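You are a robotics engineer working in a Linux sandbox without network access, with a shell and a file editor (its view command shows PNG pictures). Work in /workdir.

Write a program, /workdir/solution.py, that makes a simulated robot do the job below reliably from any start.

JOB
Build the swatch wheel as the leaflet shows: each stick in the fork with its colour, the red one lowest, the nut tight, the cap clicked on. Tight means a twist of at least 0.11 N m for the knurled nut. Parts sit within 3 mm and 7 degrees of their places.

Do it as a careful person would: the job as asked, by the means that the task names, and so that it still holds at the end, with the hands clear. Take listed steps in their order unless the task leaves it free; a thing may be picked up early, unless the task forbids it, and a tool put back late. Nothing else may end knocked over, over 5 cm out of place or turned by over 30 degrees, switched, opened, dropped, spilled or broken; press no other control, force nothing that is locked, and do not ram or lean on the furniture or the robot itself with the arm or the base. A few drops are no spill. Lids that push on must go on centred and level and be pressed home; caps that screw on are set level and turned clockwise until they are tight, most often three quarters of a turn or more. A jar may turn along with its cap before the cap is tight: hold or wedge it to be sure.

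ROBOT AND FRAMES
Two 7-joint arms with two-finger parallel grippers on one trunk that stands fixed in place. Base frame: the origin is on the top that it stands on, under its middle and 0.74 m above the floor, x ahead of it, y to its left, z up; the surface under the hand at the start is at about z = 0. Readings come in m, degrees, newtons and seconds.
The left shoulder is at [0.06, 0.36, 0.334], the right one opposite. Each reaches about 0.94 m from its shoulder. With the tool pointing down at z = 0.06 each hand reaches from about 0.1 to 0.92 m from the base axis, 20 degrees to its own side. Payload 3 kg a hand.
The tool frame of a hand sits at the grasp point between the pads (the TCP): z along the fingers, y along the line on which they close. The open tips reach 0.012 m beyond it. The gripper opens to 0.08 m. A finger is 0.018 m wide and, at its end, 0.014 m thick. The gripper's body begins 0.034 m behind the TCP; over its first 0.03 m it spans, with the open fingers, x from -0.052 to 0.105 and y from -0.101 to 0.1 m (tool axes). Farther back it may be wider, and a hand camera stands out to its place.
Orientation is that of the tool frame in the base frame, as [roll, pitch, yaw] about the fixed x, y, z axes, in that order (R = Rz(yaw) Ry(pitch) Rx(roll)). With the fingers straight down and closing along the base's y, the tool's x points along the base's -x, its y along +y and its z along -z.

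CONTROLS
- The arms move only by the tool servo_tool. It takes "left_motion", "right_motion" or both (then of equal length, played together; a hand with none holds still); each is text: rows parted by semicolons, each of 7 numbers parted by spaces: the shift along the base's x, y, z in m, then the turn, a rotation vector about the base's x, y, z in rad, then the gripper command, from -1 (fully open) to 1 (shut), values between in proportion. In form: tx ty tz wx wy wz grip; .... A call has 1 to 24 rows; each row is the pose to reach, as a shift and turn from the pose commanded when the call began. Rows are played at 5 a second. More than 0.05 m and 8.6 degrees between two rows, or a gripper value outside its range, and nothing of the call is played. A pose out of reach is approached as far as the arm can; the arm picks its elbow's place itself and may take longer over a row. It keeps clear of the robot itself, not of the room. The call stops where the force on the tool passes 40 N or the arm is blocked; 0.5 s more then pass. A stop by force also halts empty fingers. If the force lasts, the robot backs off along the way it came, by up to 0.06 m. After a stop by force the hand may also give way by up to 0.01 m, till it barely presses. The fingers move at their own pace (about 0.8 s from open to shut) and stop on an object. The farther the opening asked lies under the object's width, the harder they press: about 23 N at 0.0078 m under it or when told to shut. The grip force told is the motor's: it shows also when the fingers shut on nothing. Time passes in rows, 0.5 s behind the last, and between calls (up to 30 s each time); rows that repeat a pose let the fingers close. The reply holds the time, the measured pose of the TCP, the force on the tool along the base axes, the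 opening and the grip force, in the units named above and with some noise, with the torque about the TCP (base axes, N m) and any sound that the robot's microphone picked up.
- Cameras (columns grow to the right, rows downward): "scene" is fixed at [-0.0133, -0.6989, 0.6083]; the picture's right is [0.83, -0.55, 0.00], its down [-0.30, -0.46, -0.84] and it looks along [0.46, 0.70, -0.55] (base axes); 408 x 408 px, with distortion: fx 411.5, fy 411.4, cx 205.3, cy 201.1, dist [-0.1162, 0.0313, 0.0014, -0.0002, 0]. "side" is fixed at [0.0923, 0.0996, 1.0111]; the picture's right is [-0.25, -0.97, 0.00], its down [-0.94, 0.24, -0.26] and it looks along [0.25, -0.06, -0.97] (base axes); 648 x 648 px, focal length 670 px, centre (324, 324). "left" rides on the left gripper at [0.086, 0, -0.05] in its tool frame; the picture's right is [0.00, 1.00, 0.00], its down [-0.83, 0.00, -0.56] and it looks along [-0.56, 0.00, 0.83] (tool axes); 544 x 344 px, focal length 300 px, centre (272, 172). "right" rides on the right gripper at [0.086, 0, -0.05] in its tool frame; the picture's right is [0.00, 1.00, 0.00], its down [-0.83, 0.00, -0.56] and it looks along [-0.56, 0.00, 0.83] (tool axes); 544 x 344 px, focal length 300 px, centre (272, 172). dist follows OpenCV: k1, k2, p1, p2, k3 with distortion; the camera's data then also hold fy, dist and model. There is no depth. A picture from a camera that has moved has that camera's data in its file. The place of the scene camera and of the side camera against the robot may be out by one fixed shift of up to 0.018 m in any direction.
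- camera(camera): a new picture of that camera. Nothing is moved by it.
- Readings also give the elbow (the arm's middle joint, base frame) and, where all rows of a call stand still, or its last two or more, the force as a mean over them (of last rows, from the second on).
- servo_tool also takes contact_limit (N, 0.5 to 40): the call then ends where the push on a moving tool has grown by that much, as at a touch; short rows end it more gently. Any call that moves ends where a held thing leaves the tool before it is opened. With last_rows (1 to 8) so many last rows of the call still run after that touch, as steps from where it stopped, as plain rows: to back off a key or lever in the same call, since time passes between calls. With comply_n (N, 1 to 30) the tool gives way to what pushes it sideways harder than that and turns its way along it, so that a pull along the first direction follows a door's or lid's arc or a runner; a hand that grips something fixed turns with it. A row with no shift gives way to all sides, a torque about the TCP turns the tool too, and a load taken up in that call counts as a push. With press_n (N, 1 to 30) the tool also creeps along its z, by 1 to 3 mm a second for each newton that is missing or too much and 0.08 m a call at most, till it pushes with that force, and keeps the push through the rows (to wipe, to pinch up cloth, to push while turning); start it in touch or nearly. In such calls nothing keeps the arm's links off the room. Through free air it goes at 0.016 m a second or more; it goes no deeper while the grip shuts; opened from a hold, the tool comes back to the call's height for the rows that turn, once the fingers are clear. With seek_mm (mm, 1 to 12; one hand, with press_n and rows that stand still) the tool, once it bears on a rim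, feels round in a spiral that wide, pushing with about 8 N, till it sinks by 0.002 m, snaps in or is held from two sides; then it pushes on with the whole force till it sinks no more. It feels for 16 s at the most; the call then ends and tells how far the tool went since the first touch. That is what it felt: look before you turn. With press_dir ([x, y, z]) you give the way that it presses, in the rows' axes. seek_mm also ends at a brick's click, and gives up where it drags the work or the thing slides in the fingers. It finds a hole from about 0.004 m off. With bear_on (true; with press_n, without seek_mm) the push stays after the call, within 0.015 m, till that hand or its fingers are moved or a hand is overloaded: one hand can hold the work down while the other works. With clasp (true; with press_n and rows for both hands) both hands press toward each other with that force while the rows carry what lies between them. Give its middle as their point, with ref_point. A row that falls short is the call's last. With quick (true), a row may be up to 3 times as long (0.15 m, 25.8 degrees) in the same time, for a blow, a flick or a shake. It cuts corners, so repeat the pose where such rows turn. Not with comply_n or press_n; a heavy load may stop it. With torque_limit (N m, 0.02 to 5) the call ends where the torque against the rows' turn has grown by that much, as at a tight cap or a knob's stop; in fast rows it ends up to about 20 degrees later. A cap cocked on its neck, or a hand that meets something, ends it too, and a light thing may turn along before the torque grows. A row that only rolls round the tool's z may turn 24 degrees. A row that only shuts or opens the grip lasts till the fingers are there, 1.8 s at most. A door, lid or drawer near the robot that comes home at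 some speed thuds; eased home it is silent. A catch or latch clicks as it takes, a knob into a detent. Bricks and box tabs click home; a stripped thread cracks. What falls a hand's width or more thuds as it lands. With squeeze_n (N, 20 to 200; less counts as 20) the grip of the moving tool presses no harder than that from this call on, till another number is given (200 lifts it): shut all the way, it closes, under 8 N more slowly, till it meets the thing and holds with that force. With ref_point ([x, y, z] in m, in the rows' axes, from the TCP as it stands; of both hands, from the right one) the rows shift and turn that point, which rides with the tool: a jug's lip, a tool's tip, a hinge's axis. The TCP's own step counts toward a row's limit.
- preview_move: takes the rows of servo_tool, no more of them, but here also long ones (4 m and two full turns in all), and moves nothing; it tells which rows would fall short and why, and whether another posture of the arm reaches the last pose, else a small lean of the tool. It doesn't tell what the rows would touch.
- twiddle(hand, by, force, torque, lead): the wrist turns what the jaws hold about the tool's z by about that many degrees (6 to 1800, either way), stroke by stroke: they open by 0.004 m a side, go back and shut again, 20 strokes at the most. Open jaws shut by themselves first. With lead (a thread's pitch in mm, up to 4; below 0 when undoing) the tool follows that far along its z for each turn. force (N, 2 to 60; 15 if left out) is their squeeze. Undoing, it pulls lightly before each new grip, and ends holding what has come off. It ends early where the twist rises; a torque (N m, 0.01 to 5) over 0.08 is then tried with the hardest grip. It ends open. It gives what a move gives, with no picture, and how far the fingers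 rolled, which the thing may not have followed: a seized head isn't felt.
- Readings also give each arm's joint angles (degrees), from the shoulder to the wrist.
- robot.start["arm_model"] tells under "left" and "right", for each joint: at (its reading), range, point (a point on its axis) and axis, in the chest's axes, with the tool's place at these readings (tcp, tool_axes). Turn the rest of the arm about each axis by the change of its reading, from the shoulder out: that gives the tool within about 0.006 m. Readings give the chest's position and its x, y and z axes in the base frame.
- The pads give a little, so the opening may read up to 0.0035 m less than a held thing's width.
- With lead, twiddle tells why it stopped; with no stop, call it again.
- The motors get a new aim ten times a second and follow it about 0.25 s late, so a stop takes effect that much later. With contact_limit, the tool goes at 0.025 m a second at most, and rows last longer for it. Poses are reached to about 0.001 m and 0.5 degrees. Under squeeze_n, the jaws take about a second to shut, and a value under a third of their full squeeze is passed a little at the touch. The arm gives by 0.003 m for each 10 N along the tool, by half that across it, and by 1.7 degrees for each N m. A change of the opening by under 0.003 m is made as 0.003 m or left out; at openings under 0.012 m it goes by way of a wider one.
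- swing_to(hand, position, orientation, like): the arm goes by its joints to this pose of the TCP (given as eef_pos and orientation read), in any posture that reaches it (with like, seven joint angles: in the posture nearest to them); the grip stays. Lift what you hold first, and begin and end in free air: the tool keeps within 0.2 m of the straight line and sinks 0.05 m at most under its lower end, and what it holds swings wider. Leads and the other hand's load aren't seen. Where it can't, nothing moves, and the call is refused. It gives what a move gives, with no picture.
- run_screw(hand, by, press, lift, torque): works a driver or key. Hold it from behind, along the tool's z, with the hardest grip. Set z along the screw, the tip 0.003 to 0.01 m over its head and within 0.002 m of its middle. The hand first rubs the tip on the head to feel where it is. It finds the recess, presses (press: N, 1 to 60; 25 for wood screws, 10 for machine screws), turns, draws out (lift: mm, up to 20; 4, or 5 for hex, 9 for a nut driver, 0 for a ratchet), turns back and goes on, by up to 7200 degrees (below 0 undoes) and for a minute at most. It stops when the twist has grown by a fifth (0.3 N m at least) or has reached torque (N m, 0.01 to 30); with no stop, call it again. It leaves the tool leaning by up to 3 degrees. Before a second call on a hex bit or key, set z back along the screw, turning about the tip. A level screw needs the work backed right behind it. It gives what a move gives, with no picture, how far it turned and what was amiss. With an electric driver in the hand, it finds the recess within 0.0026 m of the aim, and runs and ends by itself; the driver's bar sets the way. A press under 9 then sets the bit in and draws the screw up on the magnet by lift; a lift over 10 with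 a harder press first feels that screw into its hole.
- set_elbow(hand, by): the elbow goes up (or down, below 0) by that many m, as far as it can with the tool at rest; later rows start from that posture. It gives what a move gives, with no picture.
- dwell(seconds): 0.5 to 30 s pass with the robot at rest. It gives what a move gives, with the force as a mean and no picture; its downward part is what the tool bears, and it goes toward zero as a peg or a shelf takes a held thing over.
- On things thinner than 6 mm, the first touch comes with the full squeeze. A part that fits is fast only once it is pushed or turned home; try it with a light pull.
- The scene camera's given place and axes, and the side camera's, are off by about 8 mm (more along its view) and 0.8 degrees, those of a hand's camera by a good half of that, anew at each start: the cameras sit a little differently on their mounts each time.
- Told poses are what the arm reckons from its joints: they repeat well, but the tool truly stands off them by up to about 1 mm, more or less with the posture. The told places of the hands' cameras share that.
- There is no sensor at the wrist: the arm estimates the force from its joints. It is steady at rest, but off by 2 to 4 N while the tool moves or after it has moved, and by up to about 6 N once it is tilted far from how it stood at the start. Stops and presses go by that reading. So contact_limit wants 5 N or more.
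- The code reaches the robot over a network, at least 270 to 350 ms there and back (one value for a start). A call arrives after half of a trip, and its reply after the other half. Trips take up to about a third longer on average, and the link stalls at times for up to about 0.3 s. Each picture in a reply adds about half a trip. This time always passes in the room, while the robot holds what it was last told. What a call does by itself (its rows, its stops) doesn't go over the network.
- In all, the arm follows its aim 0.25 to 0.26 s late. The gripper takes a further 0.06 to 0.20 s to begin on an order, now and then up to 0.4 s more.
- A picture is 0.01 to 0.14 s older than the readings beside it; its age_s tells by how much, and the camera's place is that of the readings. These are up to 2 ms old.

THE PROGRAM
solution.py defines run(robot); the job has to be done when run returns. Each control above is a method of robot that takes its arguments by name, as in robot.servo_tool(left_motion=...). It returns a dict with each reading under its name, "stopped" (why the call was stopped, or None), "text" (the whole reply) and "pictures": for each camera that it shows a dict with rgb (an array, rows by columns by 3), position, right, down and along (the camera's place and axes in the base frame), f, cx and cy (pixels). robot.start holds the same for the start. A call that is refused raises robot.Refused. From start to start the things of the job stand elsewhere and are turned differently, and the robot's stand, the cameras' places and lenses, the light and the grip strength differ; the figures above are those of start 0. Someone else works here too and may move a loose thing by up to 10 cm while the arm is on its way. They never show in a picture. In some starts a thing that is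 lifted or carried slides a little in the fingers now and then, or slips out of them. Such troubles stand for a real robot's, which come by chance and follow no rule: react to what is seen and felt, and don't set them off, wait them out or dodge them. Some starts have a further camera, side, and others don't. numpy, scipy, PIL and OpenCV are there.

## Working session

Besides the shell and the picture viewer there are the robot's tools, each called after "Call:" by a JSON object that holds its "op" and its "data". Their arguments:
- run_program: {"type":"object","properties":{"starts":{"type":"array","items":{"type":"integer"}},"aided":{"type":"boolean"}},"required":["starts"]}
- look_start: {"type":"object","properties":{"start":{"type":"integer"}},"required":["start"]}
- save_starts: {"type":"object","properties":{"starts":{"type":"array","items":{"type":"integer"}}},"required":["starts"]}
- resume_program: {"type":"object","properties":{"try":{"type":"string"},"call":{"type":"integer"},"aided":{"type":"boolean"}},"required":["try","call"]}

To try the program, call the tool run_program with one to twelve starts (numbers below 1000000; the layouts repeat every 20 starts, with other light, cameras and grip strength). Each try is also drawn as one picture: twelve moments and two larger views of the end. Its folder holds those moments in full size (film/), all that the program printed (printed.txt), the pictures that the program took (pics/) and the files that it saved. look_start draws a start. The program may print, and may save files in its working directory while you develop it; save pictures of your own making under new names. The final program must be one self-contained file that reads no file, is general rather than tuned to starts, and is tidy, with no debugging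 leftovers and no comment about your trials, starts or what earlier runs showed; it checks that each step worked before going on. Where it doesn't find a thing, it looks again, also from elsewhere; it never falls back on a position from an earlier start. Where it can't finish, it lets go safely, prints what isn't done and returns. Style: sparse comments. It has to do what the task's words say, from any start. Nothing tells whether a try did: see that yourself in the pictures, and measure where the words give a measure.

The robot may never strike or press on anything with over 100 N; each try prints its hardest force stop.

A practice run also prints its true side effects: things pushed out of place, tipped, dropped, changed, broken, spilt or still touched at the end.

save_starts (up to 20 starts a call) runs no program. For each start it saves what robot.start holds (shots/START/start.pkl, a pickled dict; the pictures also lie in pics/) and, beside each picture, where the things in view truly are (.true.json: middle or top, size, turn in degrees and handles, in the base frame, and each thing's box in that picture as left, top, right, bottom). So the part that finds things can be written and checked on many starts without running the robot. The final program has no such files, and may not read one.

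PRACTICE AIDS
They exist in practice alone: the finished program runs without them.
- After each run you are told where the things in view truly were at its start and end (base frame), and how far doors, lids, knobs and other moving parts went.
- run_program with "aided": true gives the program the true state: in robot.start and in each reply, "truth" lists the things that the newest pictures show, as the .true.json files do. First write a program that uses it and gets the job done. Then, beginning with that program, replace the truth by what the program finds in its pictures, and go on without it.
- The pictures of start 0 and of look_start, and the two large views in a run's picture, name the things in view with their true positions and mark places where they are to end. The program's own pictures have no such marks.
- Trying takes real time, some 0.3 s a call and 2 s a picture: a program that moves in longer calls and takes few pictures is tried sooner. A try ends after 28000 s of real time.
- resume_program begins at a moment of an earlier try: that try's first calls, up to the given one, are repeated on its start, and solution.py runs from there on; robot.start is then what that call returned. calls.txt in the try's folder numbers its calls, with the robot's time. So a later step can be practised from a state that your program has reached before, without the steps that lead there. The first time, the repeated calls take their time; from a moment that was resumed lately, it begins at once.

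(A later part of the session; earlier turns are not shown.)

```bash
cd /workdir; cat src/4_strays.py; sed -n 1,140p src/7_plan.py
```

```text
SHADES = {**COLOURS, 'shaft': (1, 1, 1), 'plate': (.2, .2, .21), 'wood': (.71, .58, .42), 'pin': (.7, .7, .71),
          'collar': (.72, .72, .73), 'washer': (1.02, .72, .86), 'nut': (.78, .61, .31), 'cap': (.22, .36, .31),
          'top': (.67, .78, .89)}
KINDS, WHITE = list(SHADES), np.array([1.23, 1.31, 1.34])  # WHITE: against the top's mean shade


def span(low, high):
    return np.linspace(low, high, round((high - low) / 0.001) + 1)


def disc(radius, levels):
    P = grid(span(-radius, radius), span(-radius, radius), levels)
    return P[length(P[:, :2]) <= radius]


# A cloud has a row for each square mm of a surface: its point, its normal and its kind.
def cloud(points, kind, normal=(0, 0, 0)):
    return np.c_[points, np.zeros_like(points) + normal, np.full(len(points), KINDS.index(kind))]


def stick_cloud(colour):
    rows = []
    for x, side in grid(span(-RING_R, TIP_END), (-1, 1)):
        half = np.sqrt(max(RING_R ** 2 - x ** 2, (0 < x < 0.09) * STICK_W ** 2 / 4, 0.0072 ** 2 - (0.38 * (x - 0.1)) ** 2))
        face, kind = grid([x], span(-half, half), [side * 0.0008]), colour if x > 0.085 else 'shaft'
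        rows += [cloud(face[length(face) > HOLE_R], kind, (0, 0, side)),
                 cloud(grid([x], [side * half], (-0.0005, 0.0005)), kind, (0, side, 0))]
    return np.vstack(rows)


def part_cloud(kind):
    radii, levels = np.transpose(PROFILES[kind])
    wall = np.vstack([circle(np.interp(z, levels, radii), z, count=round(radii[0] * 6283))[:, :3]
                      for z in span(levels[0], levels[-1])])
    return np.vstack([cloud(wall, kind, wall * (1, 1, 0) / radii[0]), cloud(disc(radii[0], levels[:1]), kind, (0, 0, -1)),
                      cloud(disc(radii[-1], levels[-1:]), kind, (0, 0, 1))])


def base_cloud():
    plate = [disc(PLATE_R - 0.001, [PLATE_TOP - 0.0004])] + [circle(PLATE_R, z, count=560)[:, :3] for z in span(0, 0.01)]
    rows = [cloud(np.vstack(plate), 'plate'), cloud(disc(0.0026, span(PLATE_TOP, PIN_TOP)), 'pin')]
    for k, colour in enumerate(ORDER):
        fork = grid(FORK_R + np.array([-0.003, 0, 0.003]), span(-0.009, 0.009), span(PLATE_TOP - seat(k)[2, 3], 0.008))
        rows += [cloud(apply(seat(k), fork[(fork[:, 2] < -0.001) | (abs(fork[:, 1]) > 0.0064)]), 'plate'),
                 cloud(DOTS[k] + disc(DOT_R, [0]), 'shaft'), cloud(DOTS[k] + disc(DOT_R - 0.001, [0.0002]), colour)]
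    return np.vstack(rows)


def rack_cloud():
    rails = [grid(span(x - 0.004, x + 0.004), span(-0.02, 0.02), (-0.008, -0.005, -0.001)) for x in RAILS]
    return cloud(np.vstack(rails + [grid(span(-0.002, 0.101), span(-0.02, 0.02), [-0.011])]), 'wood')


CLOUDS = {'base': base_cloud(), 'rack': rack_cloud(),
          **{name: stick_cloud(name) if name in COLOURS else part_cloud(name) for name in PARTS}}


def render(view, scene):
    """For each pixel, the height and the kind of what is known to be there."""
    u, v = view.project(scene[:, :3]).round().astype(int).T
    code = np.full(view.rgb.shape[:2], KINDS.index('top'), np.float32)
    inside = (u >= 0) & (u < code.shape[1]) & (v >= 0) & (v < code.shape[0])
    np.maximum.at(code, (v[inside], u[inside]), (scene[inside, 2] * 1e4).round() * 32 + scene[inside, 6])
    size = int(0.0012 * view.focal[0] / (view.eye[2] - 0.05) + 2.5) | 1
    code = cv2.morphologyEx(code, cv2.MORPH_CLOSE, np.ones((size, size)))
    return code // 32 * 1e-4, (code % 32).astype(int)


class Clues:
    """Where a picture looks more like a sought thing than like what is known to be there."""

    def __init__(self, view, name, scene, leaflet):
        def misfit(kind):
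            wanted = np.log(np.array(SHADES[kind]) * WHITE * level + 8)
            step = log - wanted.astype(np.float32)
            light, vivid = step.mean(-1), length(wanted - wanted.mean() - np.log(WHITE / WHITE.mean()))
            slack = 0.04 + 0.22 * vivid * (kind != 'top') + 1.2 / (rgb.mean(-1) + 8)
            return (length(step - light[..., None]) / slack) ** 2 + ((light + 0.1) / 0.36) ** 2

        heights, kinds = render(view, scene)
        self.view, view.cover = view, cv2.dilate(heights, np.ones((3, 3)))
        rgb, clear = view.image(0.7), view.open_area()
        leaflet = leaflet[apply(inv(view.camera), leaflet)[:, 2] > 0.02]
        if len(leaflet):
            cv2.fillConvexPoly(clear, cv2.convexHull(view.project(leaflet).astype(np.int32)), 0)
        log, known = np.log(rgb + 8), np.full(kinds.shape, 9, np.float32)
        top = (kinds == KINDS.index('top')) & (clear > 0) & (abs(log[..., 2] - log[..., 0] - 0.33) < 0.12)
        level = np.median(rgb[top] if top.sum() > 500 else rgb)
        for kind in np.unique(kinds):
            near = cv2.dilate((kinds == kind).astype(np.uint8), np.ones((3, 3))) > 0
            known[near] = np.minimum(known, misfit(KINDS[kind]))[near]
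        self.heights, self.pixel, self.maps, self.soft = heights, view.eye[2] / view.focal[0], {}, {}
        too_wide = np.ones([int((0.022 if name in COLOURS else 0.036) / self.pixel)] * 2)
        for kind in np.unique(CLOUDS[name][:, 6]):
            likeness = (np.tanh((known - misfit(KINDS[int(kind)])) / 4) * clear).astype(np.float32)
            self.maps[kind] = likeness - 2 * np.maximum(cv2.morphologyEx(likeness, cv2.MORPH_OPEN, too_wide), 0)

    def at(self, P, kind, blur):
        """From -1 (surely not) to 1 for each point; 0 where it is hidden."""
        if (kind, blur) not in self.soft:
            self.soft[kind, blur] = cv2.GaussianBlur(self.maps[kind], (0, 0), max(0.5, blur / self.pixel))
        uv = self.view.project(P)
        return sample(self.soft[kind, blur], uv) * np.clip((P[..., 2] - sample(self.heights, uv)) / 0.002 + 1, 0, 1)


def support(clues, name, poses, blur):
    """For each pose, how many square mm of the thing the pictures bear out, less what they belie."""
    rows, total = CLOUDS[name][::11], 0
    for kind in np.unique(rows[:, 6]):
        points, normals = rows[rows[:, 6] == kind, :3], rows[rows[:, 6] == kind, 3:6]
        P = points @ poses[:, :3, :3].transpose(0, 2, 1) + poses[:, None, :3, 3]
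        for clue in clues:
            back = np.einsum('nij,ni->nj', poses[:, :3, :3], clue.view.eye - P.mean(1))
            total = total + (clue.at(P, kind, blur) * np.maximum(back @ normals.T, 0)).sum(1) / length(back)
    return 11 * total / len(clues)


def poses_from(points, rotations):
    T = np.tile(np.eye(4), (len(points), 1, 1))
    T[:, :3, :3], T[:, :3, 3] = rotations.as_matrix(), points
    return T


def improve(clues, name, poses):
    """Keeps ever fewer of the best poses and betters them by ever smaller random steps: (pose, support)."""
    random, middle = np.random.default_rng(0), shift(*middle_of(name, np.eye(4)))
    levers = (0.006, 0.05, 0.05) if name in COLOURS else (0.008, 0.008, 1)
    corners = np.c_[points_of(name), np.ones(len(points_of(name)))][::5].T
    for keep, size in ((30, 0.004), (12, 0.002), (5, 0.001), (1, 0.0005)):
        poses, kept = poses[np.argsort(-support(clues, name, poses, size / 2))], []
        while len(poses) and len(kept) < keep:
            kept.append(poses[0])
            poses = poses[abs((poses - poses[0]) @ corners).max((1, 2)) > 2 * size]
        poses, count = np.array(kept), 240 // len(kept) + 6
        for _ in range(8):
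            steps = random.normal(0, size, (len(poses) * count, 6)) * random.integers(2, size=(len(poses) * count, 6))
            steps[::count] = 0
            changes = poses_from(steps[:, :3], Rotation.from_rotvec(steps[:, 3:] / levers))
            trials = np.repeat(poses, count, 0) @ middle @ changes
            scores = support(clues, name, trials @ inv(middle), size / 2).reshape(-1, count)
            poses = trials[count * np.arange(len(poses)) + scores.argmax(1)] @ inv(middle)
    return poses[0], scores.max()


def guesses(clues, name, places):
    """Poses through those of these places on which the pictures agree."""
    random, count = np.random.default_rng(0), 20000 if name in COLOURS else 1500
    kind, blur = (KINDS.index('shaft'), 0.0015) if name in COLOURS else (KINDS.index(name), 0.004)
    votes = sum(clue.at(places, kind, blur) for clue in clues)
    best = np.argsort(-votes)[:1500]
    weights = np.maximum(votes[best] - 0.3 * votes.max(), 1e-6)
    a, b = places[random.choice(best, (2, count), p=weights / weights.sum())]
    if name in PROFILES:
        tilts = random.choice([0, 0, 90], count) + random.normal(0, 12, count)
        turns = Rotation.from_euler('ZY', np.c_[random.uniform(0, 360, count), tilts], degrees=True)
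        return poses_from(a, turns) @ shift(z=-HEIGHT[name] / 2)
    pairs = np.argsort(abs(length(b - a) - 0.052) > 0.038, kind='stable')[:4000]
    a, way = a[pairs], (b - a)[pairs] + 1e-6
    along, rolls = way / length(way)[:, None], random.uniform(-1.6, 1.6, len(a)) * (random.random(len(a)) < 0.6)
    turns = Rotation.from_euler('ZYX', np.c_[np.arctan2(along[:, 1], along[:, 0]), -np.arcsin(along[:, 2]), rolls])
    return poses_from(a - along * (random.random(len(a)) * (0.09 - length(way)) - 0.005)[:, None], turns)


def settle(views, name, guess):
    """Fits the outline near a guess, which may be upside down or, for a part, turned any way: (pose, share met)."""
    if name in COLOURS:
        guess = guess @ turn('x', 180 * (guess[2, 2] < 0))
        return fit_outline(views, stick_outline, guess, (0.002, 0.001, 0.0015, 15, 1.5, 1), (3, 3, 2, 1.5))
    middle = middle_of(name, guess)
    starts = [shift(*(middle - middle_of(name, T))) @ T for T in (guess, guess @ turn('x', 180), *stances_of(name, middle))]
    fits = [fit_outline(views, partial(part_outline, name), T, (0.0015, 0.0015, 0.0015, 6, 6, 0.1), (4, 3, 2, 1.5))
            for T in starts]
    return max(fits, key=lambda f: f[1])

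Grasp = namedtuple('Grasp', 'cost pose lean width opening shallow')  # pose: of the tool, in the thing's footing
Plan = namedtuple('Plan', 'cost arm grasp pick goal place way', defaults=[None])  # pick, place: postures


def footing(name, T):
    """The frame in which grasps are given: a stick's own without its roll, or a level one under a part."""
    if name in COLOURS:
        return unrolled(T)
    x, y, z = middle_of(name, T)
    if is_upright(T):
        return shift(x, y, T[2, 3])
    return placed((x, y, z - RADIUS[name]), np.degrees(np.arctan2(T[1, 2], T[0, 2])))


def stick_grasp(at, lean, reverse=False, shallow=False):
    """A shallow grasp is for a stick that lies on something: the fingertips rest on that too."""
    pose = shift(at) @ turn('z', 180 * reverse) @ pointing_down(lean) @ shift(z=-0.008)
    if shallow:
        pose = shift(z=-lowest(pose, fingertips(0))) @ pose
    cost = 0.08 * abs(lean) * (1 + 3 * shallow) + 0.5 * (at != 0.04) + 0.5 * reverse + 1.5 * shallow
    return Grasp(cost, pose, lean, STICK_W if 0 < at < 0.085 else 2 * RING_R, 0.019, shallow)


def part_grasp(width, yaw, lean=0):
    pose = turn('z', yaw) @ pointing_down(lean)
    pose = shift(z=0.002 - lowest(pose, fingertips(0))) @ pose
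    return Grasp(0.04 * abs(lean), pose, lean, width, width + 0.014, False)


def side_grasp(kind, yaw, lean):
    """For a part that lies on its side. Taken askew, it turns as the fingers close."""
    c, s = abs(turn('z', yaw)[:2, 0])
    grasp = part_grasp(2 * RADIUS[kind] * c + HEIGHT[kind] * s, yaw, lean)
    return grasp._replace(cost=grasp.cost + 4 * c * s)


def drawn_back(grasp, back):
    """A leaning grasp with only the ends of the fingers on the part."""
    ahead = grasp.pose[:3, 2] * (1, 1, 0)
    return grasp._replace(cost=grasp.cost + 270 * back, pose=shift(*(-back * ahead / length(ahead))) @ grasp.pose)


def sweeping(grasp, side):
    """The grasp with the hand wide open and off to one side, so that one finger sweeps the part in."""
    way = grasp.pose[:3, 1] * side * (0.037 - grasp.width / 2)
    return grasp._replace(cost=grasp.cost + 2, pose=shift(*way) @ grasp.pose, opening=0.08)


def part_grasps(kind, upright, step, leans):
    """Grasps from all round a part: plain ones, and those for tight places."""
    grasp_at = partial(part_grasp, 2 * RADIUS[kind]) if upright else partial(side_grasp, kind)
    plain = [grasp_at(yaw, lean) for yaw in range(0, 360, step) for lean in leans]
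    slim = [g._replace(cost=g.cost + 1, pose=shift(z=0.003) @ g.pose, opening=g.width + 0.008)
            for g in plain if g.lean == 0]
    backs = (0.003, 0.006) if upright else (0.003, 0.006, 0.009)
    short = [drawn_back(g, back) for g in plain if not -20 < g.lean < 45 for back in backs]
    return plain + slim + short + [sweeping(g, side) for g in plain + short if g.lean == 50 for side in (-1, 1)]


def resting_on(frame, spot, yaw, lean):
    """The shut fingers, with their lowest edge on a spot."""
    pose = turn('z', yaw) @ pointing_down(lean)
    pose = shift(*(spot - apply(pose, (-0.009 * np.sign(lean), 0, FINGER_TIP)))) @ pose
    return Grasp(0.04 * abs(lean), inv(frame) @ pose, lean, 0.0, 0.0, False)


def grasps_from(name, thing, T, scene):
    """The grasps with the axes of T that fit among the points of the scene: (cost, pose, width, opening, shallow)."""
    skew = np.degrees(np.arccos(min(1, abs(T[:3, 1] @ thing[:3, 2]))))
    if 45 < skew < 65:
        return
    own, around = apply(inv(T) @ thing, CLOUDS[name][:, :3]), apply(inv(T), scene)
    if name in COLOURS:
        spots = [(15 * abs(at - 0.055) + 1.5 * (at > 0.08), apply(inv(T) @ thing, (at, 0, 0)),
                  own[abs(CLOUDS[name][:, 0] - at) < 0.009]) for at in np.arange(0.014, 0.112, 0.005)]
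    else:
        spots = [(100 * abs(x), np.array([x, 0, 0]), own) for x in (0, -0.004, 0.004, -0.007, 0.007)]
    for cost, spot, section in spots:
        low, high = section[:, 1].min(), section[:, 1].max()
        sides = [section[abs(section[:, 1] - y) < 0.0005] for y in (low, high)]
        width, spot = high - low, np.array([spot[0], (low + high) / 2, spot[2] - FINGER_TIP])
        near = around[hand_gaps(around - spot - (0, 0, 0.008), width + 0.01) < 0.004] - spot
        cost += 0.02 * skew + 0.5 if skew < 55 else 0.08 * (90 - skew)
        for depth, slack in itertools.product((-0.005, -0.002, 0, 0.001, 0.002, 0.0035, 0.005, 0.008), (0.01, 0.005)):
            tcp = spot + (0, 0, depth)
            bite = min(np.minimum(0.009 - abs(P[:, 0] - tcp[0]), FINGER_TIP + tcp[2] - P[:, 2]).max() for P in sides)
            sunk = 0.0001 - lowest(T @ shift(*tcp), fingertips(width + slack))
            if bite > 0.0012 and sunk < 0.0006:
                gap, beside = (hand_gaps(near - (0, 0, depth - up), width + slack, width * (name in PROFILES)).min(initial=1)
                               for up in (0.0005, 0.003))
                if gap > -0.0002:
                    extra = 200 * (0.01 - slack) + 700 * max(0.0, 0.006 - bite) + 700 * max(0.0, 0.004 - beside)
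                    yield cost + extra, shift(z=max(sunk, 0)) @ T @ shift(*tcp), width, width + slack, bite < 0.003


def stray_grasps(name, thing, scene):
    frame, middle = footing(name, thing), middle_of(name, thing)
    yaws, tilts = ((0, 180), range(-45, 46, 15)) if name in COLOURS else (range(0, 360, 10), (-20, 0, 20))
    grasps = []
    for yaw, tilt, lean in itertools.product(yaws, tilts, (0, 12, 25, 38, 50, -12, -24)):
        T = shift(*(middle - frame[:3, 3])) @ frame @ turn('z', yaw) @ turn('x', tilt) @ pointing_down(lean)
        slant = np.degrees(np.arccos(min(1, -T[2, 2])))
        grasps += [Grasp(cost + 0.03 * slant + 0.01 * abs(lean), inv(frame) @ pose, lean, *rest)
                   for cost, pose, *rest in grasps_from(name, thing, T, scene) if slant < 55]
    return grasps


class WaysOut:
    """Slides after which a thing can be lifted straight up without taking anything along."""
    START = np.array([112, 112, 2])

    def __init__(self, name, thing, scene):
        own = apply(thing, CLOUDS[name][::9, :3])
        steps = (scene[scene[:, 2] > own[:, 2].min() - 0.002, None] - own).reshape(-1, 3) * 1000 + self.START
        counts = np.histogramdd(steps, [np.arange(n) - 0.5 for n in (226, 226, 116)])[0]
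        self.overlap = gaussian_filter(counts, (1, 1, 0.6))  # of thing and scene, for each shift in mm
        bumps = np.maximum(np.diff(self.overlap, axis=2), 0)
        self.overhead = gaussian_filter(np.cumsum(bumps[..., ::-1], 2)[..., ::-1], (1.5, 1.5, 0))
        ways = [way for yaw, slope in grid(range(0, 360, 15), (0, 12, 30))
                for way in self.along((turn('z', yaw) @ turn('y', -slope))[:3, 0], (4, 8, 14, 22, 32, 45, 60, 80, 110))]
        self.ways = sorted(ways, key=lambda way: way[0])[:60]

    def along(self, direction, lengths):
        cells = tuple((np.arange(111)[:, None] * direction + self.START).round().astype(int).T)
        costs = np.cumsum(np.maximum(np.diff(self.overlap[cells], prepend=np.inf), 0)) + self.overhead[cells]
        return [(0.1 * costs[mm] + 0.02 * mm, direction * mm / 1000) for mm in lengths]

    def for_hand(self, T):
        """(cost, slide), the best first."""
        ways = sorted(self.ways + self.along(-T[:3, 2], (0, 8, 14, 22, 32, 45, 60)), key=lambda way: way[0])
        return [(cost - ways[0][0], slide) for cost, slide in ways if cost < ways[0][0] + 2]


def threading_poses(base, k, held):
    """The tool's poses with stick k high over the pin, and as low as the fingers can go."""
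    drop = max(0.0, -lowest(inv(held), fingertips(STICK_W))) + 0.0005
    return [base @ placed((0, 0, z), fork_yaw(k)) @ inv(held) for z in (0.115, seat(k)[2, 3] + drop)]


class Planner:
```

```bash
cd /workdir; sed -n 140,330p src/7_plan.py; cat dev/sr.py dev/q2.py dev/off.py; ls runs | tail -5; ls -la runs/066*/ | head -30
```

```text
class Planner:
    """Chooses arms, grasps and free places."""

    def __init__(self, room):
        self.room, self.failures = room, []

    def mistrust(self, name, arm, lean, T):
        """The cost of a grasp for being like those that have failed."""
        return sum(((arm, lean) == (hand, tilt)) + 2 * (abs(T[:3, 1] @ U[:3, 1]) > 0.93 and length((T - U)[:3, 3]) < 0.007)
                   for thing, hand, tilt, U in self.failures if thing == name)

    def best(self, name, grasps, sequel):
        """The easiest plan; sequel(arm, grasp, held) gives the (cost, pose, posture) of its other end."""
        room, best = self.room, None
        thing, frame = room.loose[name], footing(name, room.loose[name])
        options = [(grasp.cost + 0.1 * (arm is not room.last) + self.mistrust(name, arm, grasp.lean, frame @ grasp.pose),
                    arm, grasp) for grasp in grasps for arm in room.arms]
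        for cost, arm, grasp in sorted(options, key=lambda o: o[0]):
            if best and best.cost < cost + 0.15:
                break
            T = frame @ grasp.pose
            poses, target = (way_in(T), ANY) if name in room.astray else ([above(T), T], name)
            pick = room.reach(arm, poses, grasp.opening, target)
            if pick and (not best or cost + pick[1] < best.cost):
                place = sequel(arm, grasp, inv(T) @ thing)
                if place and (not best or cost + max(pick[1], place[0]) < best.cost):
                    best = Plan(cost + max(pick[1], place[0]), arm, grasp, pick[0], *place[1:])
        return best

    def fitting(self, name):
        """A plan to take a thing to the pin when its turn comes, or None."""
        room, stack = self.room, self.room.stack
        room.stack = ORDER.index(name) if name in COLOURS else 0 if name == 'collar' else len(ORDER)
        try:
            return self.threading(name) if name in COLOURS else self.centring(name)
        finally:
            room.stack = stack

    def threading(self, name):
        def sequel(arm, grasp, held):
            poses = threading_poses(room.base, room.stack, held)
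            found = room.reach(arm, poses, 0.016, name)
            return found and (found[1], poses[0], found[0])

        room = self.room
        way_up = apply(room.loose[name], points_of(name)) + (0, 0, 0.01)
        if room.sticks_gap(way_up, room.placed_sticks()).min() < 0.003:
            return None
        grasps = [stick_grasp(at, lean, False, shallow) for at in (0.04, 0.03, 0.048)
                  for lean, shallow in ((0, False), (10, False), (20, False), (30, False), (36, False), (0, True))]
        return self.best(name, grasps, sequel)

    def centring(self, name):
        def sequel(arm, grasp, held):
            if (arm, grasp.lean) not in hubs:
                hubs[arm, grasp.lean] = self.over_hub(name, arm, grasp.lean)
            return hubs[arm, grasp.lean]

        hubs, leans = {}, (0, 15) if name in ('collar', 'washer') else [0]
        grasps = [part_grasp(2 * RADIUS[name], yaw, lean) for yaw in range(0, 360, 20) for lean in leans]
        return self.best(name, grasps, sequel) if is_upright(self.room.loose[name]) else None

    def over_hub(self, name, arm, lean):
        options = []
        for yaw in (0, -30, -60, -90, -120, -150, 30, 60):
            T = shift(*self.room.base[:2, 3], 0.11) @ part_grasp(0, yaw * arm.outward, lean).pose
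            rolls = np.linspace(0, STROKE, 4) if name == 'nut' else [0]
            found = self.room.reach(arm, [T] + [shift(z=-0.058) @ T @ turn('z', roll) for roll in rolls], 0.04, name)
            if found:
                options.append((found[1] + 0.002 * abs(yaw), T, found[0]))
        return min(options, key=lambda o: o[0], default=None)

    def standing(self, name, sequel=None):
        """A plan to tip a lying part up until it falls on its underside."""
        def upright(arm, grasp, held):
            return self.setting_down(name, arm, held, grasp._replace(lean=-24 if grasp.lean > 0 else 48))

        grasps = [part_grasp(2 * RADIUS[name], yaw, lean) for yaw, lean in ((0, 44), (180, -22))]
        return self.best(name, [g._replace(pose=shift(0.002) @ g.pose, cost=0) for g in grasps], sequel or upright)

    def moving(self, name):
        """A plan to put a thing where it is easier to take."""
        def sequel(arm, grasp, held):
            return self.setting_down(name, arm, held, grasp)

        leans = (0, 15, 30, 40, 50, -15, -24)
        if name in COLOURS:
            return self.best(name, [stick_grasp(*g) for g in itertools.product(
                (0.04, 0.03, 0.05, 0.06, 0.0, 0.075, 0.1), leans, (False, True), (False, True))], sequel)
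        upright = is_upright(self.room.loose[name])
        return (self.best(name, part_grasps(name, upright, 10, leans), sequel) or
                self.best(name, part_grasps(name, upright, 5, leans + (35, 45, -20, -30)), sequel))

    def around(self, name):
        scene = self.room.scene(name)[::3, :3]
        return scene[length(scene - middle_of(name, self.room.loose[name])) < 0.2]

    def freeing(self, name):
        """A plan to get a thing out from among others and lay it on the bare top."""
        def sequel(arm, grasp, held):
            T = thing @ inv(held)
            for cost, slide in ways.for_hand(T) if hand_passes(scene, way_in(T)[:2], grasp.opening) else []:
                way = [shift(*slide) @ T, shift(*slide[:2], rise) @ T]
                if (hand_passes(scene, [T] + way, grasp.width, grasp.width) and
                        self.room.reach(arm, way[::-1] + [T], grasp.width, ANY)):
                    place = self.setting_down(name, arm, held, grasp) or self.setting_down(name, arm, held, grasp, True)
                    return place and (place[0] + cost, *place[1:], way)
            return None

        thing, scene = self.room.loose[name], self.around(name)
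        rise, ways = PIN_TOP + 0.015 - lowest(thing, points_of(name)), WaysOut(name, thing, scene)
        return self.best(name, sorted(stray_grasps(name, thing, scene), key=lambda g: g.cost)[:400], sequel)

    def dragging(self, name):
        """A plan to pull a thing out of a tight place, under the fingertips."""
        def gaps(way):
            return np.array([self.free_gap(name, body + way * part).min() for part in np.linspace(0, 1, 7)])

        def sequel(arm, grasp, held):
            start = thing @ inv(held)
            for rank, way in enumerate(ways):
                poses = [shift(*(way * part)) @ start for part in np.linspace(0, 1, 4)]
                found = (hand_passes(scene, way_in(start) + poses[-1:] + way_in(poses[-1])[1::-1], 0.002) and
                         room.reach(arm, way_in(start)[:1] + poses, 0.0, ANY))
                if found:
                    return found[1] + 0.3 * rank, poses[-1], found[0]
            return None

        room, thing, scene = self.room, self.room.loose[name], self.around(name)
        body, middle = apply(thing, points_of(name)) * (1, 1, 0), middle_of(name, thing)
        ways = [way for far in (0.04, 0.085) for way in circle(far, 0, count=24)[:, :3]]
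        ways = [way for way in ways if np.diff(gaps(way)).min() > -0.003]
        ways = sorted(ways, key=lambda way: 0.1 * length(way) - gaps(way)[-1])[:8]
        inward = (room.base[:3, 3] - middle) * (1, 1, 0)
        if length(inward) < FORK_R:
            ways = [inward * (1 - 0.038 / length(inward))] * (not room.stack)
        own = apply(thing, CLOUDS[name][:, :3])
        if name in COLOURS:
            spots = apply(thing, grid((0.055, 0.03, 0.075, 0.005), [0], [0]))
        else:
            spots = middle + np.vstack([[(0, 0, 0)], circle(0.7 * RADIUS[name], 0, count=8)[:, :3]])
        spots = [(*spot[:2], own[length(own[:, :2] - spot[:2]) < 0.005, 2].max()) for spot in spots]
        grasps = [resting_on(footing(name, thing), *g) for g in itertools.product(spots, range(0, 360, 15), (0, 25, 50, 60))]
        return self.best(name, [g._replace(cost=g.cost + 0.01 * (i // 96)) for i, g in enumerate(grasps)], sequel)

    def free_gap(self, name, P):
        """The room round points on the top, within the working area."""
        room = self.room
        return np.min([room.things_gap(P, name), room.leaflet_gap(P) - 0.03, 0.35 - abs(P[:, 0] - 0.35),
                       length(P[:, :2] - room.base[:2, 3]) - TIP_END, 0.55 - abs(P[:, 1]),
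                       room.robot_gap(room.last, np.c_[P, np.zeros(len(P))]) - 0.04], 0)

    def setting_down(self, name, arm, held, grasp, anywhere=False):
        """Where this arm can lay down what it holds, so that it is easy to take again: (cost, pose, posture)."""
        room = self.room
        points = grid(np.arange(0.15, 0.6, 0.03), np.arange(-0.42, 0.43, 0.03), [0])
        gaps = self.free_gap(name, points)
        near = length(points[:, :2] - arm.shoulder[:2])
        start = room.loose[name] if name in room.loose else arm.pose
        merit = (3 * np.minimum(gaps, 0.07) - 0.3 * length(points[:, :2] - start[:2, 3]) -
                 abs(near - np.clip(near, 0.33, 0.55)) - (gaps < 0.03))
        body, on_edge = apply(held, points_of(name)), name != 'cap' and abs(held[1, 2]) > 0.7
        opening = grasp.width + 0.014
        for i, yaw in itertools.product(np.argsort(-merit)[:40], (0, 45, -45, 90, -90, 135, -135, 180)):
            T = turn('z', yaw) @ turn('x', 15 * on_edge) @ pointing_down(grasp.lean)
            middle = apply(T, body).mean(0)
            T = shift(*(points[i, :2] - middle[:2]), 0.0006 - lowest(T, np.vstack([body, fingertips(opening)]))) @ T
            if self.free_gap(name, apply(T, body) * (1, 1, 0)).min() > 0.018:
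                found = room.reach(arm, [above(T), T], opening, name)
                if found and (anywhere or (found[1] < 2 and self.is_handy(name, at_rest(name, T @ held)))):
                    return found[1], T, found[0]
        return None

    def is_handy(self, name, T):
        loose, self.room.loose = self.room.loose, {**self.room.loose, name: T}
        failures, astray, self.failures, self.room.astray = self.failures, self.room.astray, [], set()
        try:
            if name in PROFILES and not is_upright(T):
                plan = self.standing(name, lambda arm, grasp, held: (0, None, None))
            else:
                plan = self.fitting(name)
            return plan is not None and plan.cost < plan.grasp.cost + 1.5
        finally:
            self.room.loose, self.failures, self.room.astray = loose, failures, astray


from off import *
def searches(run):
    L,V=load(run); out=[]
    for s in L['searches']:
        d=types.SimpleNamespace(**s); d.V=V[d.views[0]:d.views[1]]; d.id='%s/%d'%(run[-3:],d.n); d.L=L; d.run=run; out.append(d)
    return out
def room_of(d):
    r=object.__new__(Room); r.__dict__.update(base=d.base,stack=d.stack,leaflet=d.leaflet,racks=d.racks,loose=dict(d.loose),on_pin=d.on_pin,astray=set(),arms=[]); return r
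from sr import *
D=searches(sys.argv[1]); d=D[int(sys.argv[2])]; c=np.array(d.truth['centre']); print(d.name,d.views,c,len(D))
ims=[zoom(v,c,[],270,.07) for v in d.V[:4]]+[draw(v,[(c[None],(0,0,255))]) for v in d.V[:2]]
cv2.imwrite('/workdir/view/a.png',np.vstack([np.hstack(ims[:4]),np.hstack(ims[4:])[:,:1080]]))
import sys,glob,pickle,time,types; sys.path.insert(0,'/workdir/dev')
import numpy as np, cv2
dbg=dbg_view=lambda *a,**k:None
for f in sorted(glob.glob('/workdir/src/[1-8]*.py')): exec(compile(open(f).read(),f,'exec'))
from data import survey,truth,start
from mont import mont
np.set_printoptions(precision=2,suppress=True,linewidth=170)
def told_pose(r,side):
    T=shift(*r[side+'_eef_pos']); T[:3,:3]=Rotation.from_euler('xyz',r[side+'_orientation'],degrees=True).as_matrix(); return T
def told_cam(p):
    T=shift(*p['position']); T[:3,:3]=Rotation.from_matrix(np.c_[p['right'],p['down'],p['along']]).as_matrix(); return T
def old_views(log):
    arms={}; out=[]
    for l in log:
        side=l['side']; pic=l['pic'] if 'pic' in l else l['pictures'][side]; T=told_pose(l['arm'],side)
        if side not in arms:
            m=np.median(pic['rgb'].reshape(-1,3),0)/TABLE_TINT
            arms[side]=types.SimpleNamespace(mount=inv(T)@told_cam(pic),gains=(m.mean()/m).astype('float32'),finger_margin=50,side=side)
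        a=arms[side]; a.pose=T; a.width=l['arm'][side+'_gripper_width']; out.append(View(pic,a))
    return out
def draw(view,items,k=1,crop=None,rot=True):
    im=cv2.resize((255*(np.clip(view.image(),0,255)/255)**.8).astype('uint8')[:,:,::-1],None,fx=k,fy=k,interpolation=cv2.INTER_CUBIC)
    for P,col in items:
        for u,v in (view.project(P)+.5)*k-.5:
            if 0<=u<im.shape[1]-1 and 0<=v<im.shape[0]-1: im[int(round(v)),int(round(u))]=col
    if crop is not None:
        u,v=((view.project(np.array(crop[0]))+.5)*k).astype(int); im=cv2.getRectSubPix(im,crop[1],(float(u),float(v)))
    return cv2.rotate(im,cv2.ROTATE_180) if rot else im
def run_dir(n): return sorted(glob.glob('/workdir/runs/%s*'%n))[-1]
def load(n):
    L=pickle.load(open(run_dir(n)+'/log.pkl','rb')); V=[]
    last={v['side']:v for v in L['views']}
    for v in L['views']:
        a=types.SimpleNamespace(side=v['side'],pose=v['tool'],width=v['width'],mount=last[v['side']]['mount'],gains=last[v['side']]['gains'],finger_margin=6)
        w=View(L['calls'][v['call']][2]['pictures'][v['side']],a); w.tag=v['tag']; w.call=v['call']; V.append(w)
    return L,V
def pts(T,o): return apply(T,o[:,:3])
def show(V,idx,cols=3,k=1,out='/workdir/view/a.png'):
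    mont([draw(V[i],[]) for i in idx],cols,None if cols<=3 else (1632//cols,1032//cols),out,['%d %s'%(i,V[i].tag) for i in idx])
def recal(L,V,B=None,upto=None,verbose=False):
    B=L['base'] if B is None else B
    for side in ('left','right'):
        W=[v for v in V if v.arm.side==side]; seen=[]
        for v in W:
            if upto is not None and v.call>upto: continue
            b,sh=fit_base(v,B,loose=True)
            if sh>.75 and v.colours(pts(b,base_outline(v,b,())))[1].mean()>.55: seen.append((v.tool,inv(v.camera)@b))
        told=W[0].arm.mount
        def misses(x):
            rows=[x[:3]/.01,x[3:6]/.015,x[8:9]/.0002]
            for tool,base in seen:
                e=inv(placed(x[6:9],x[9]))@tool@nudged(told,x)@base; far=length(base[:3,3])**2
                rows+=[e[:3,3]/(.0003+far*np.array([.003,.003,.008])),rotvec(e)/(.015,.015,.003)]
            return np.concatenate(rows)
        f=least_squares(misses,np.r_[np.zeros(6),B[:3,3],yaw_of(B)],loss='soft_l1',x_scale=[.001]*9+[.1])
        if verbose: print(side,len(seen),f.x[:9]*1e3,'cost %.1f'%f.cost)
        for v in W: v.arm.mount=nudged(told,f.x)
    return placed((*f.x[6:8],0),f.x[9])
def zoom(v,c,outl,size=270,span=.04):
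    k=size/(span*300/length(v.eye-c)); im=draw(v,[],k,(c,(size,size)),rot=False)
    for P,col in outl:
        for u in (v.project(P)-v.project(c))*k+(size-1)/2: cv2.circle(im,tuple(int(round(a)) for a in u),1,col,-1)
    return cv2.rotate(im,cv2.ROTATE_180)
def zpart(v,kind,T,**k): return zoom(v,middle_of(kind,T),[(pts(T,part_outline(kind,v.eye_in(T))),(0,0,255))],**k)
def states(n):
    L,V=load(n); S=pickle.load(open(run_dir(n)+'/states.pkl','rb'))
    for v,s in zip(V,S): v.s=types.SimpleNamespace(**s); v.run=n; v.arm.holds,v.arm.held=s['holds'],s['held']
    return L,V
RUNS=['036_start101','036_start102','036_start105','036_start115']+['038_start%d'%s for s in (103,106,107,108,109,110,111)]
def dataset(f='/workdir/dev/held.pkl'):
    out=[]
    for d in pickle.load(open(f,'rb')):
        v=object.__new__(View); v.__dict__.update(d); out.append(v)
    return out
def job_at(run,label,L=None):
    import io
    L=L or pickle.load(open(run_dir(run)+'/log.pkl','rb')); rb=types.SimpleNamespace(start=L['start'],Refused=KeyError)
    class U(pickle.Unpickler):
        def persistent_load(s,p): return rb if p=='robot' else globals()[p]
    job=U(io.BytesIO(L['snaps'][label][2])).load(); fresh=Job(rb)
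    for a,b in list(zip(fresh.room.arms,job.room.arms))+[(getattr(fresh,n),getattr(job,n)) for n in ('room','lookout','planner')]+[(fresh,job)]:
        for k,v in a.__dict__.items(): b.__dict__.setdefault(k,v)
    return job
def desc(p): return p and '%s%d%s@%.0f(%.1f)'%(p.arm.side[0],p.grasp.lean,'s'*p.grasp.shallow,p.grasp.pose[0,3]*1e3,p.cost)
Grasp.__new__.__defaults__=(None,)
066_start329
066_start330
066_start331
066_start332
066_start333
runs/066_start326/:
total 241888
drwxr-xr-x   4 agent agent      4096 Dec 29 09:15 .
drwxr-xr-x 193 agent agent      4096 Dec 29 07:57 ..
-rw-r--r--   1 agent agent     40752 Jan  1  1970 calls.txt
-rw-r--r--   1 agent agent    197665 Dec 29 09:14 dbg.txt
drwxr-xr-x   2 agent agent      4096 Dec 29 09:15 film
-rw-r--r--   1 agent agent   1147477 Jan  1  1970 film.png
-rw-r--r--   1 agent agent 246101002 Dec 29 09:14 log.pkl
drwxr-xr-x   2 agent agent     36864 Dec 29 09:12 pics
-rw-r--r--   1 agent agent       585 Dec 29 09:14 printed.txt
-rw-r--r--   1 agent agent    133640 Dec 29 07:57 solution.py

runs/066_start327/:
total 209348
drwxr-xr-x   4 agent agent      4096 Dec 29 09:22 .
drwxr-xr-x 193 agent agent      4096 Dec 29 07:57 ..
-rw-r--r--   1 agent agent     39019 Jan  1  1970 calls.txt
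-rw-r--r--   1 agent agent    193649 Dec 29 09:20 dbg.txt
drwxr-xr-x   2 agent agent      4096 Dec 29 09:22 film
-rw-r--r--   1 agent agent   1012088 Jan  1  1970 film.png
-rw-r--r--   1 agent agent 212928496 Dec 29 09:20 log.pkl
drwxr-xr-x   2 agent agent     28672 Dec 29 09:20 pics
-rw-r--r--   1 agent agent       305 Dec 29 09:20 printed.txt
-rw-r--r--   1 agent agent    133640 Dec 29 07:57 solution.py

runs/066_start328/:
total 253384
drwxr-xr-x   4 agent agent      4096 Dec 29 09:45 .
drwxr-xr-x 193 agent agent      4096 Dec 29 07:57 ..
```

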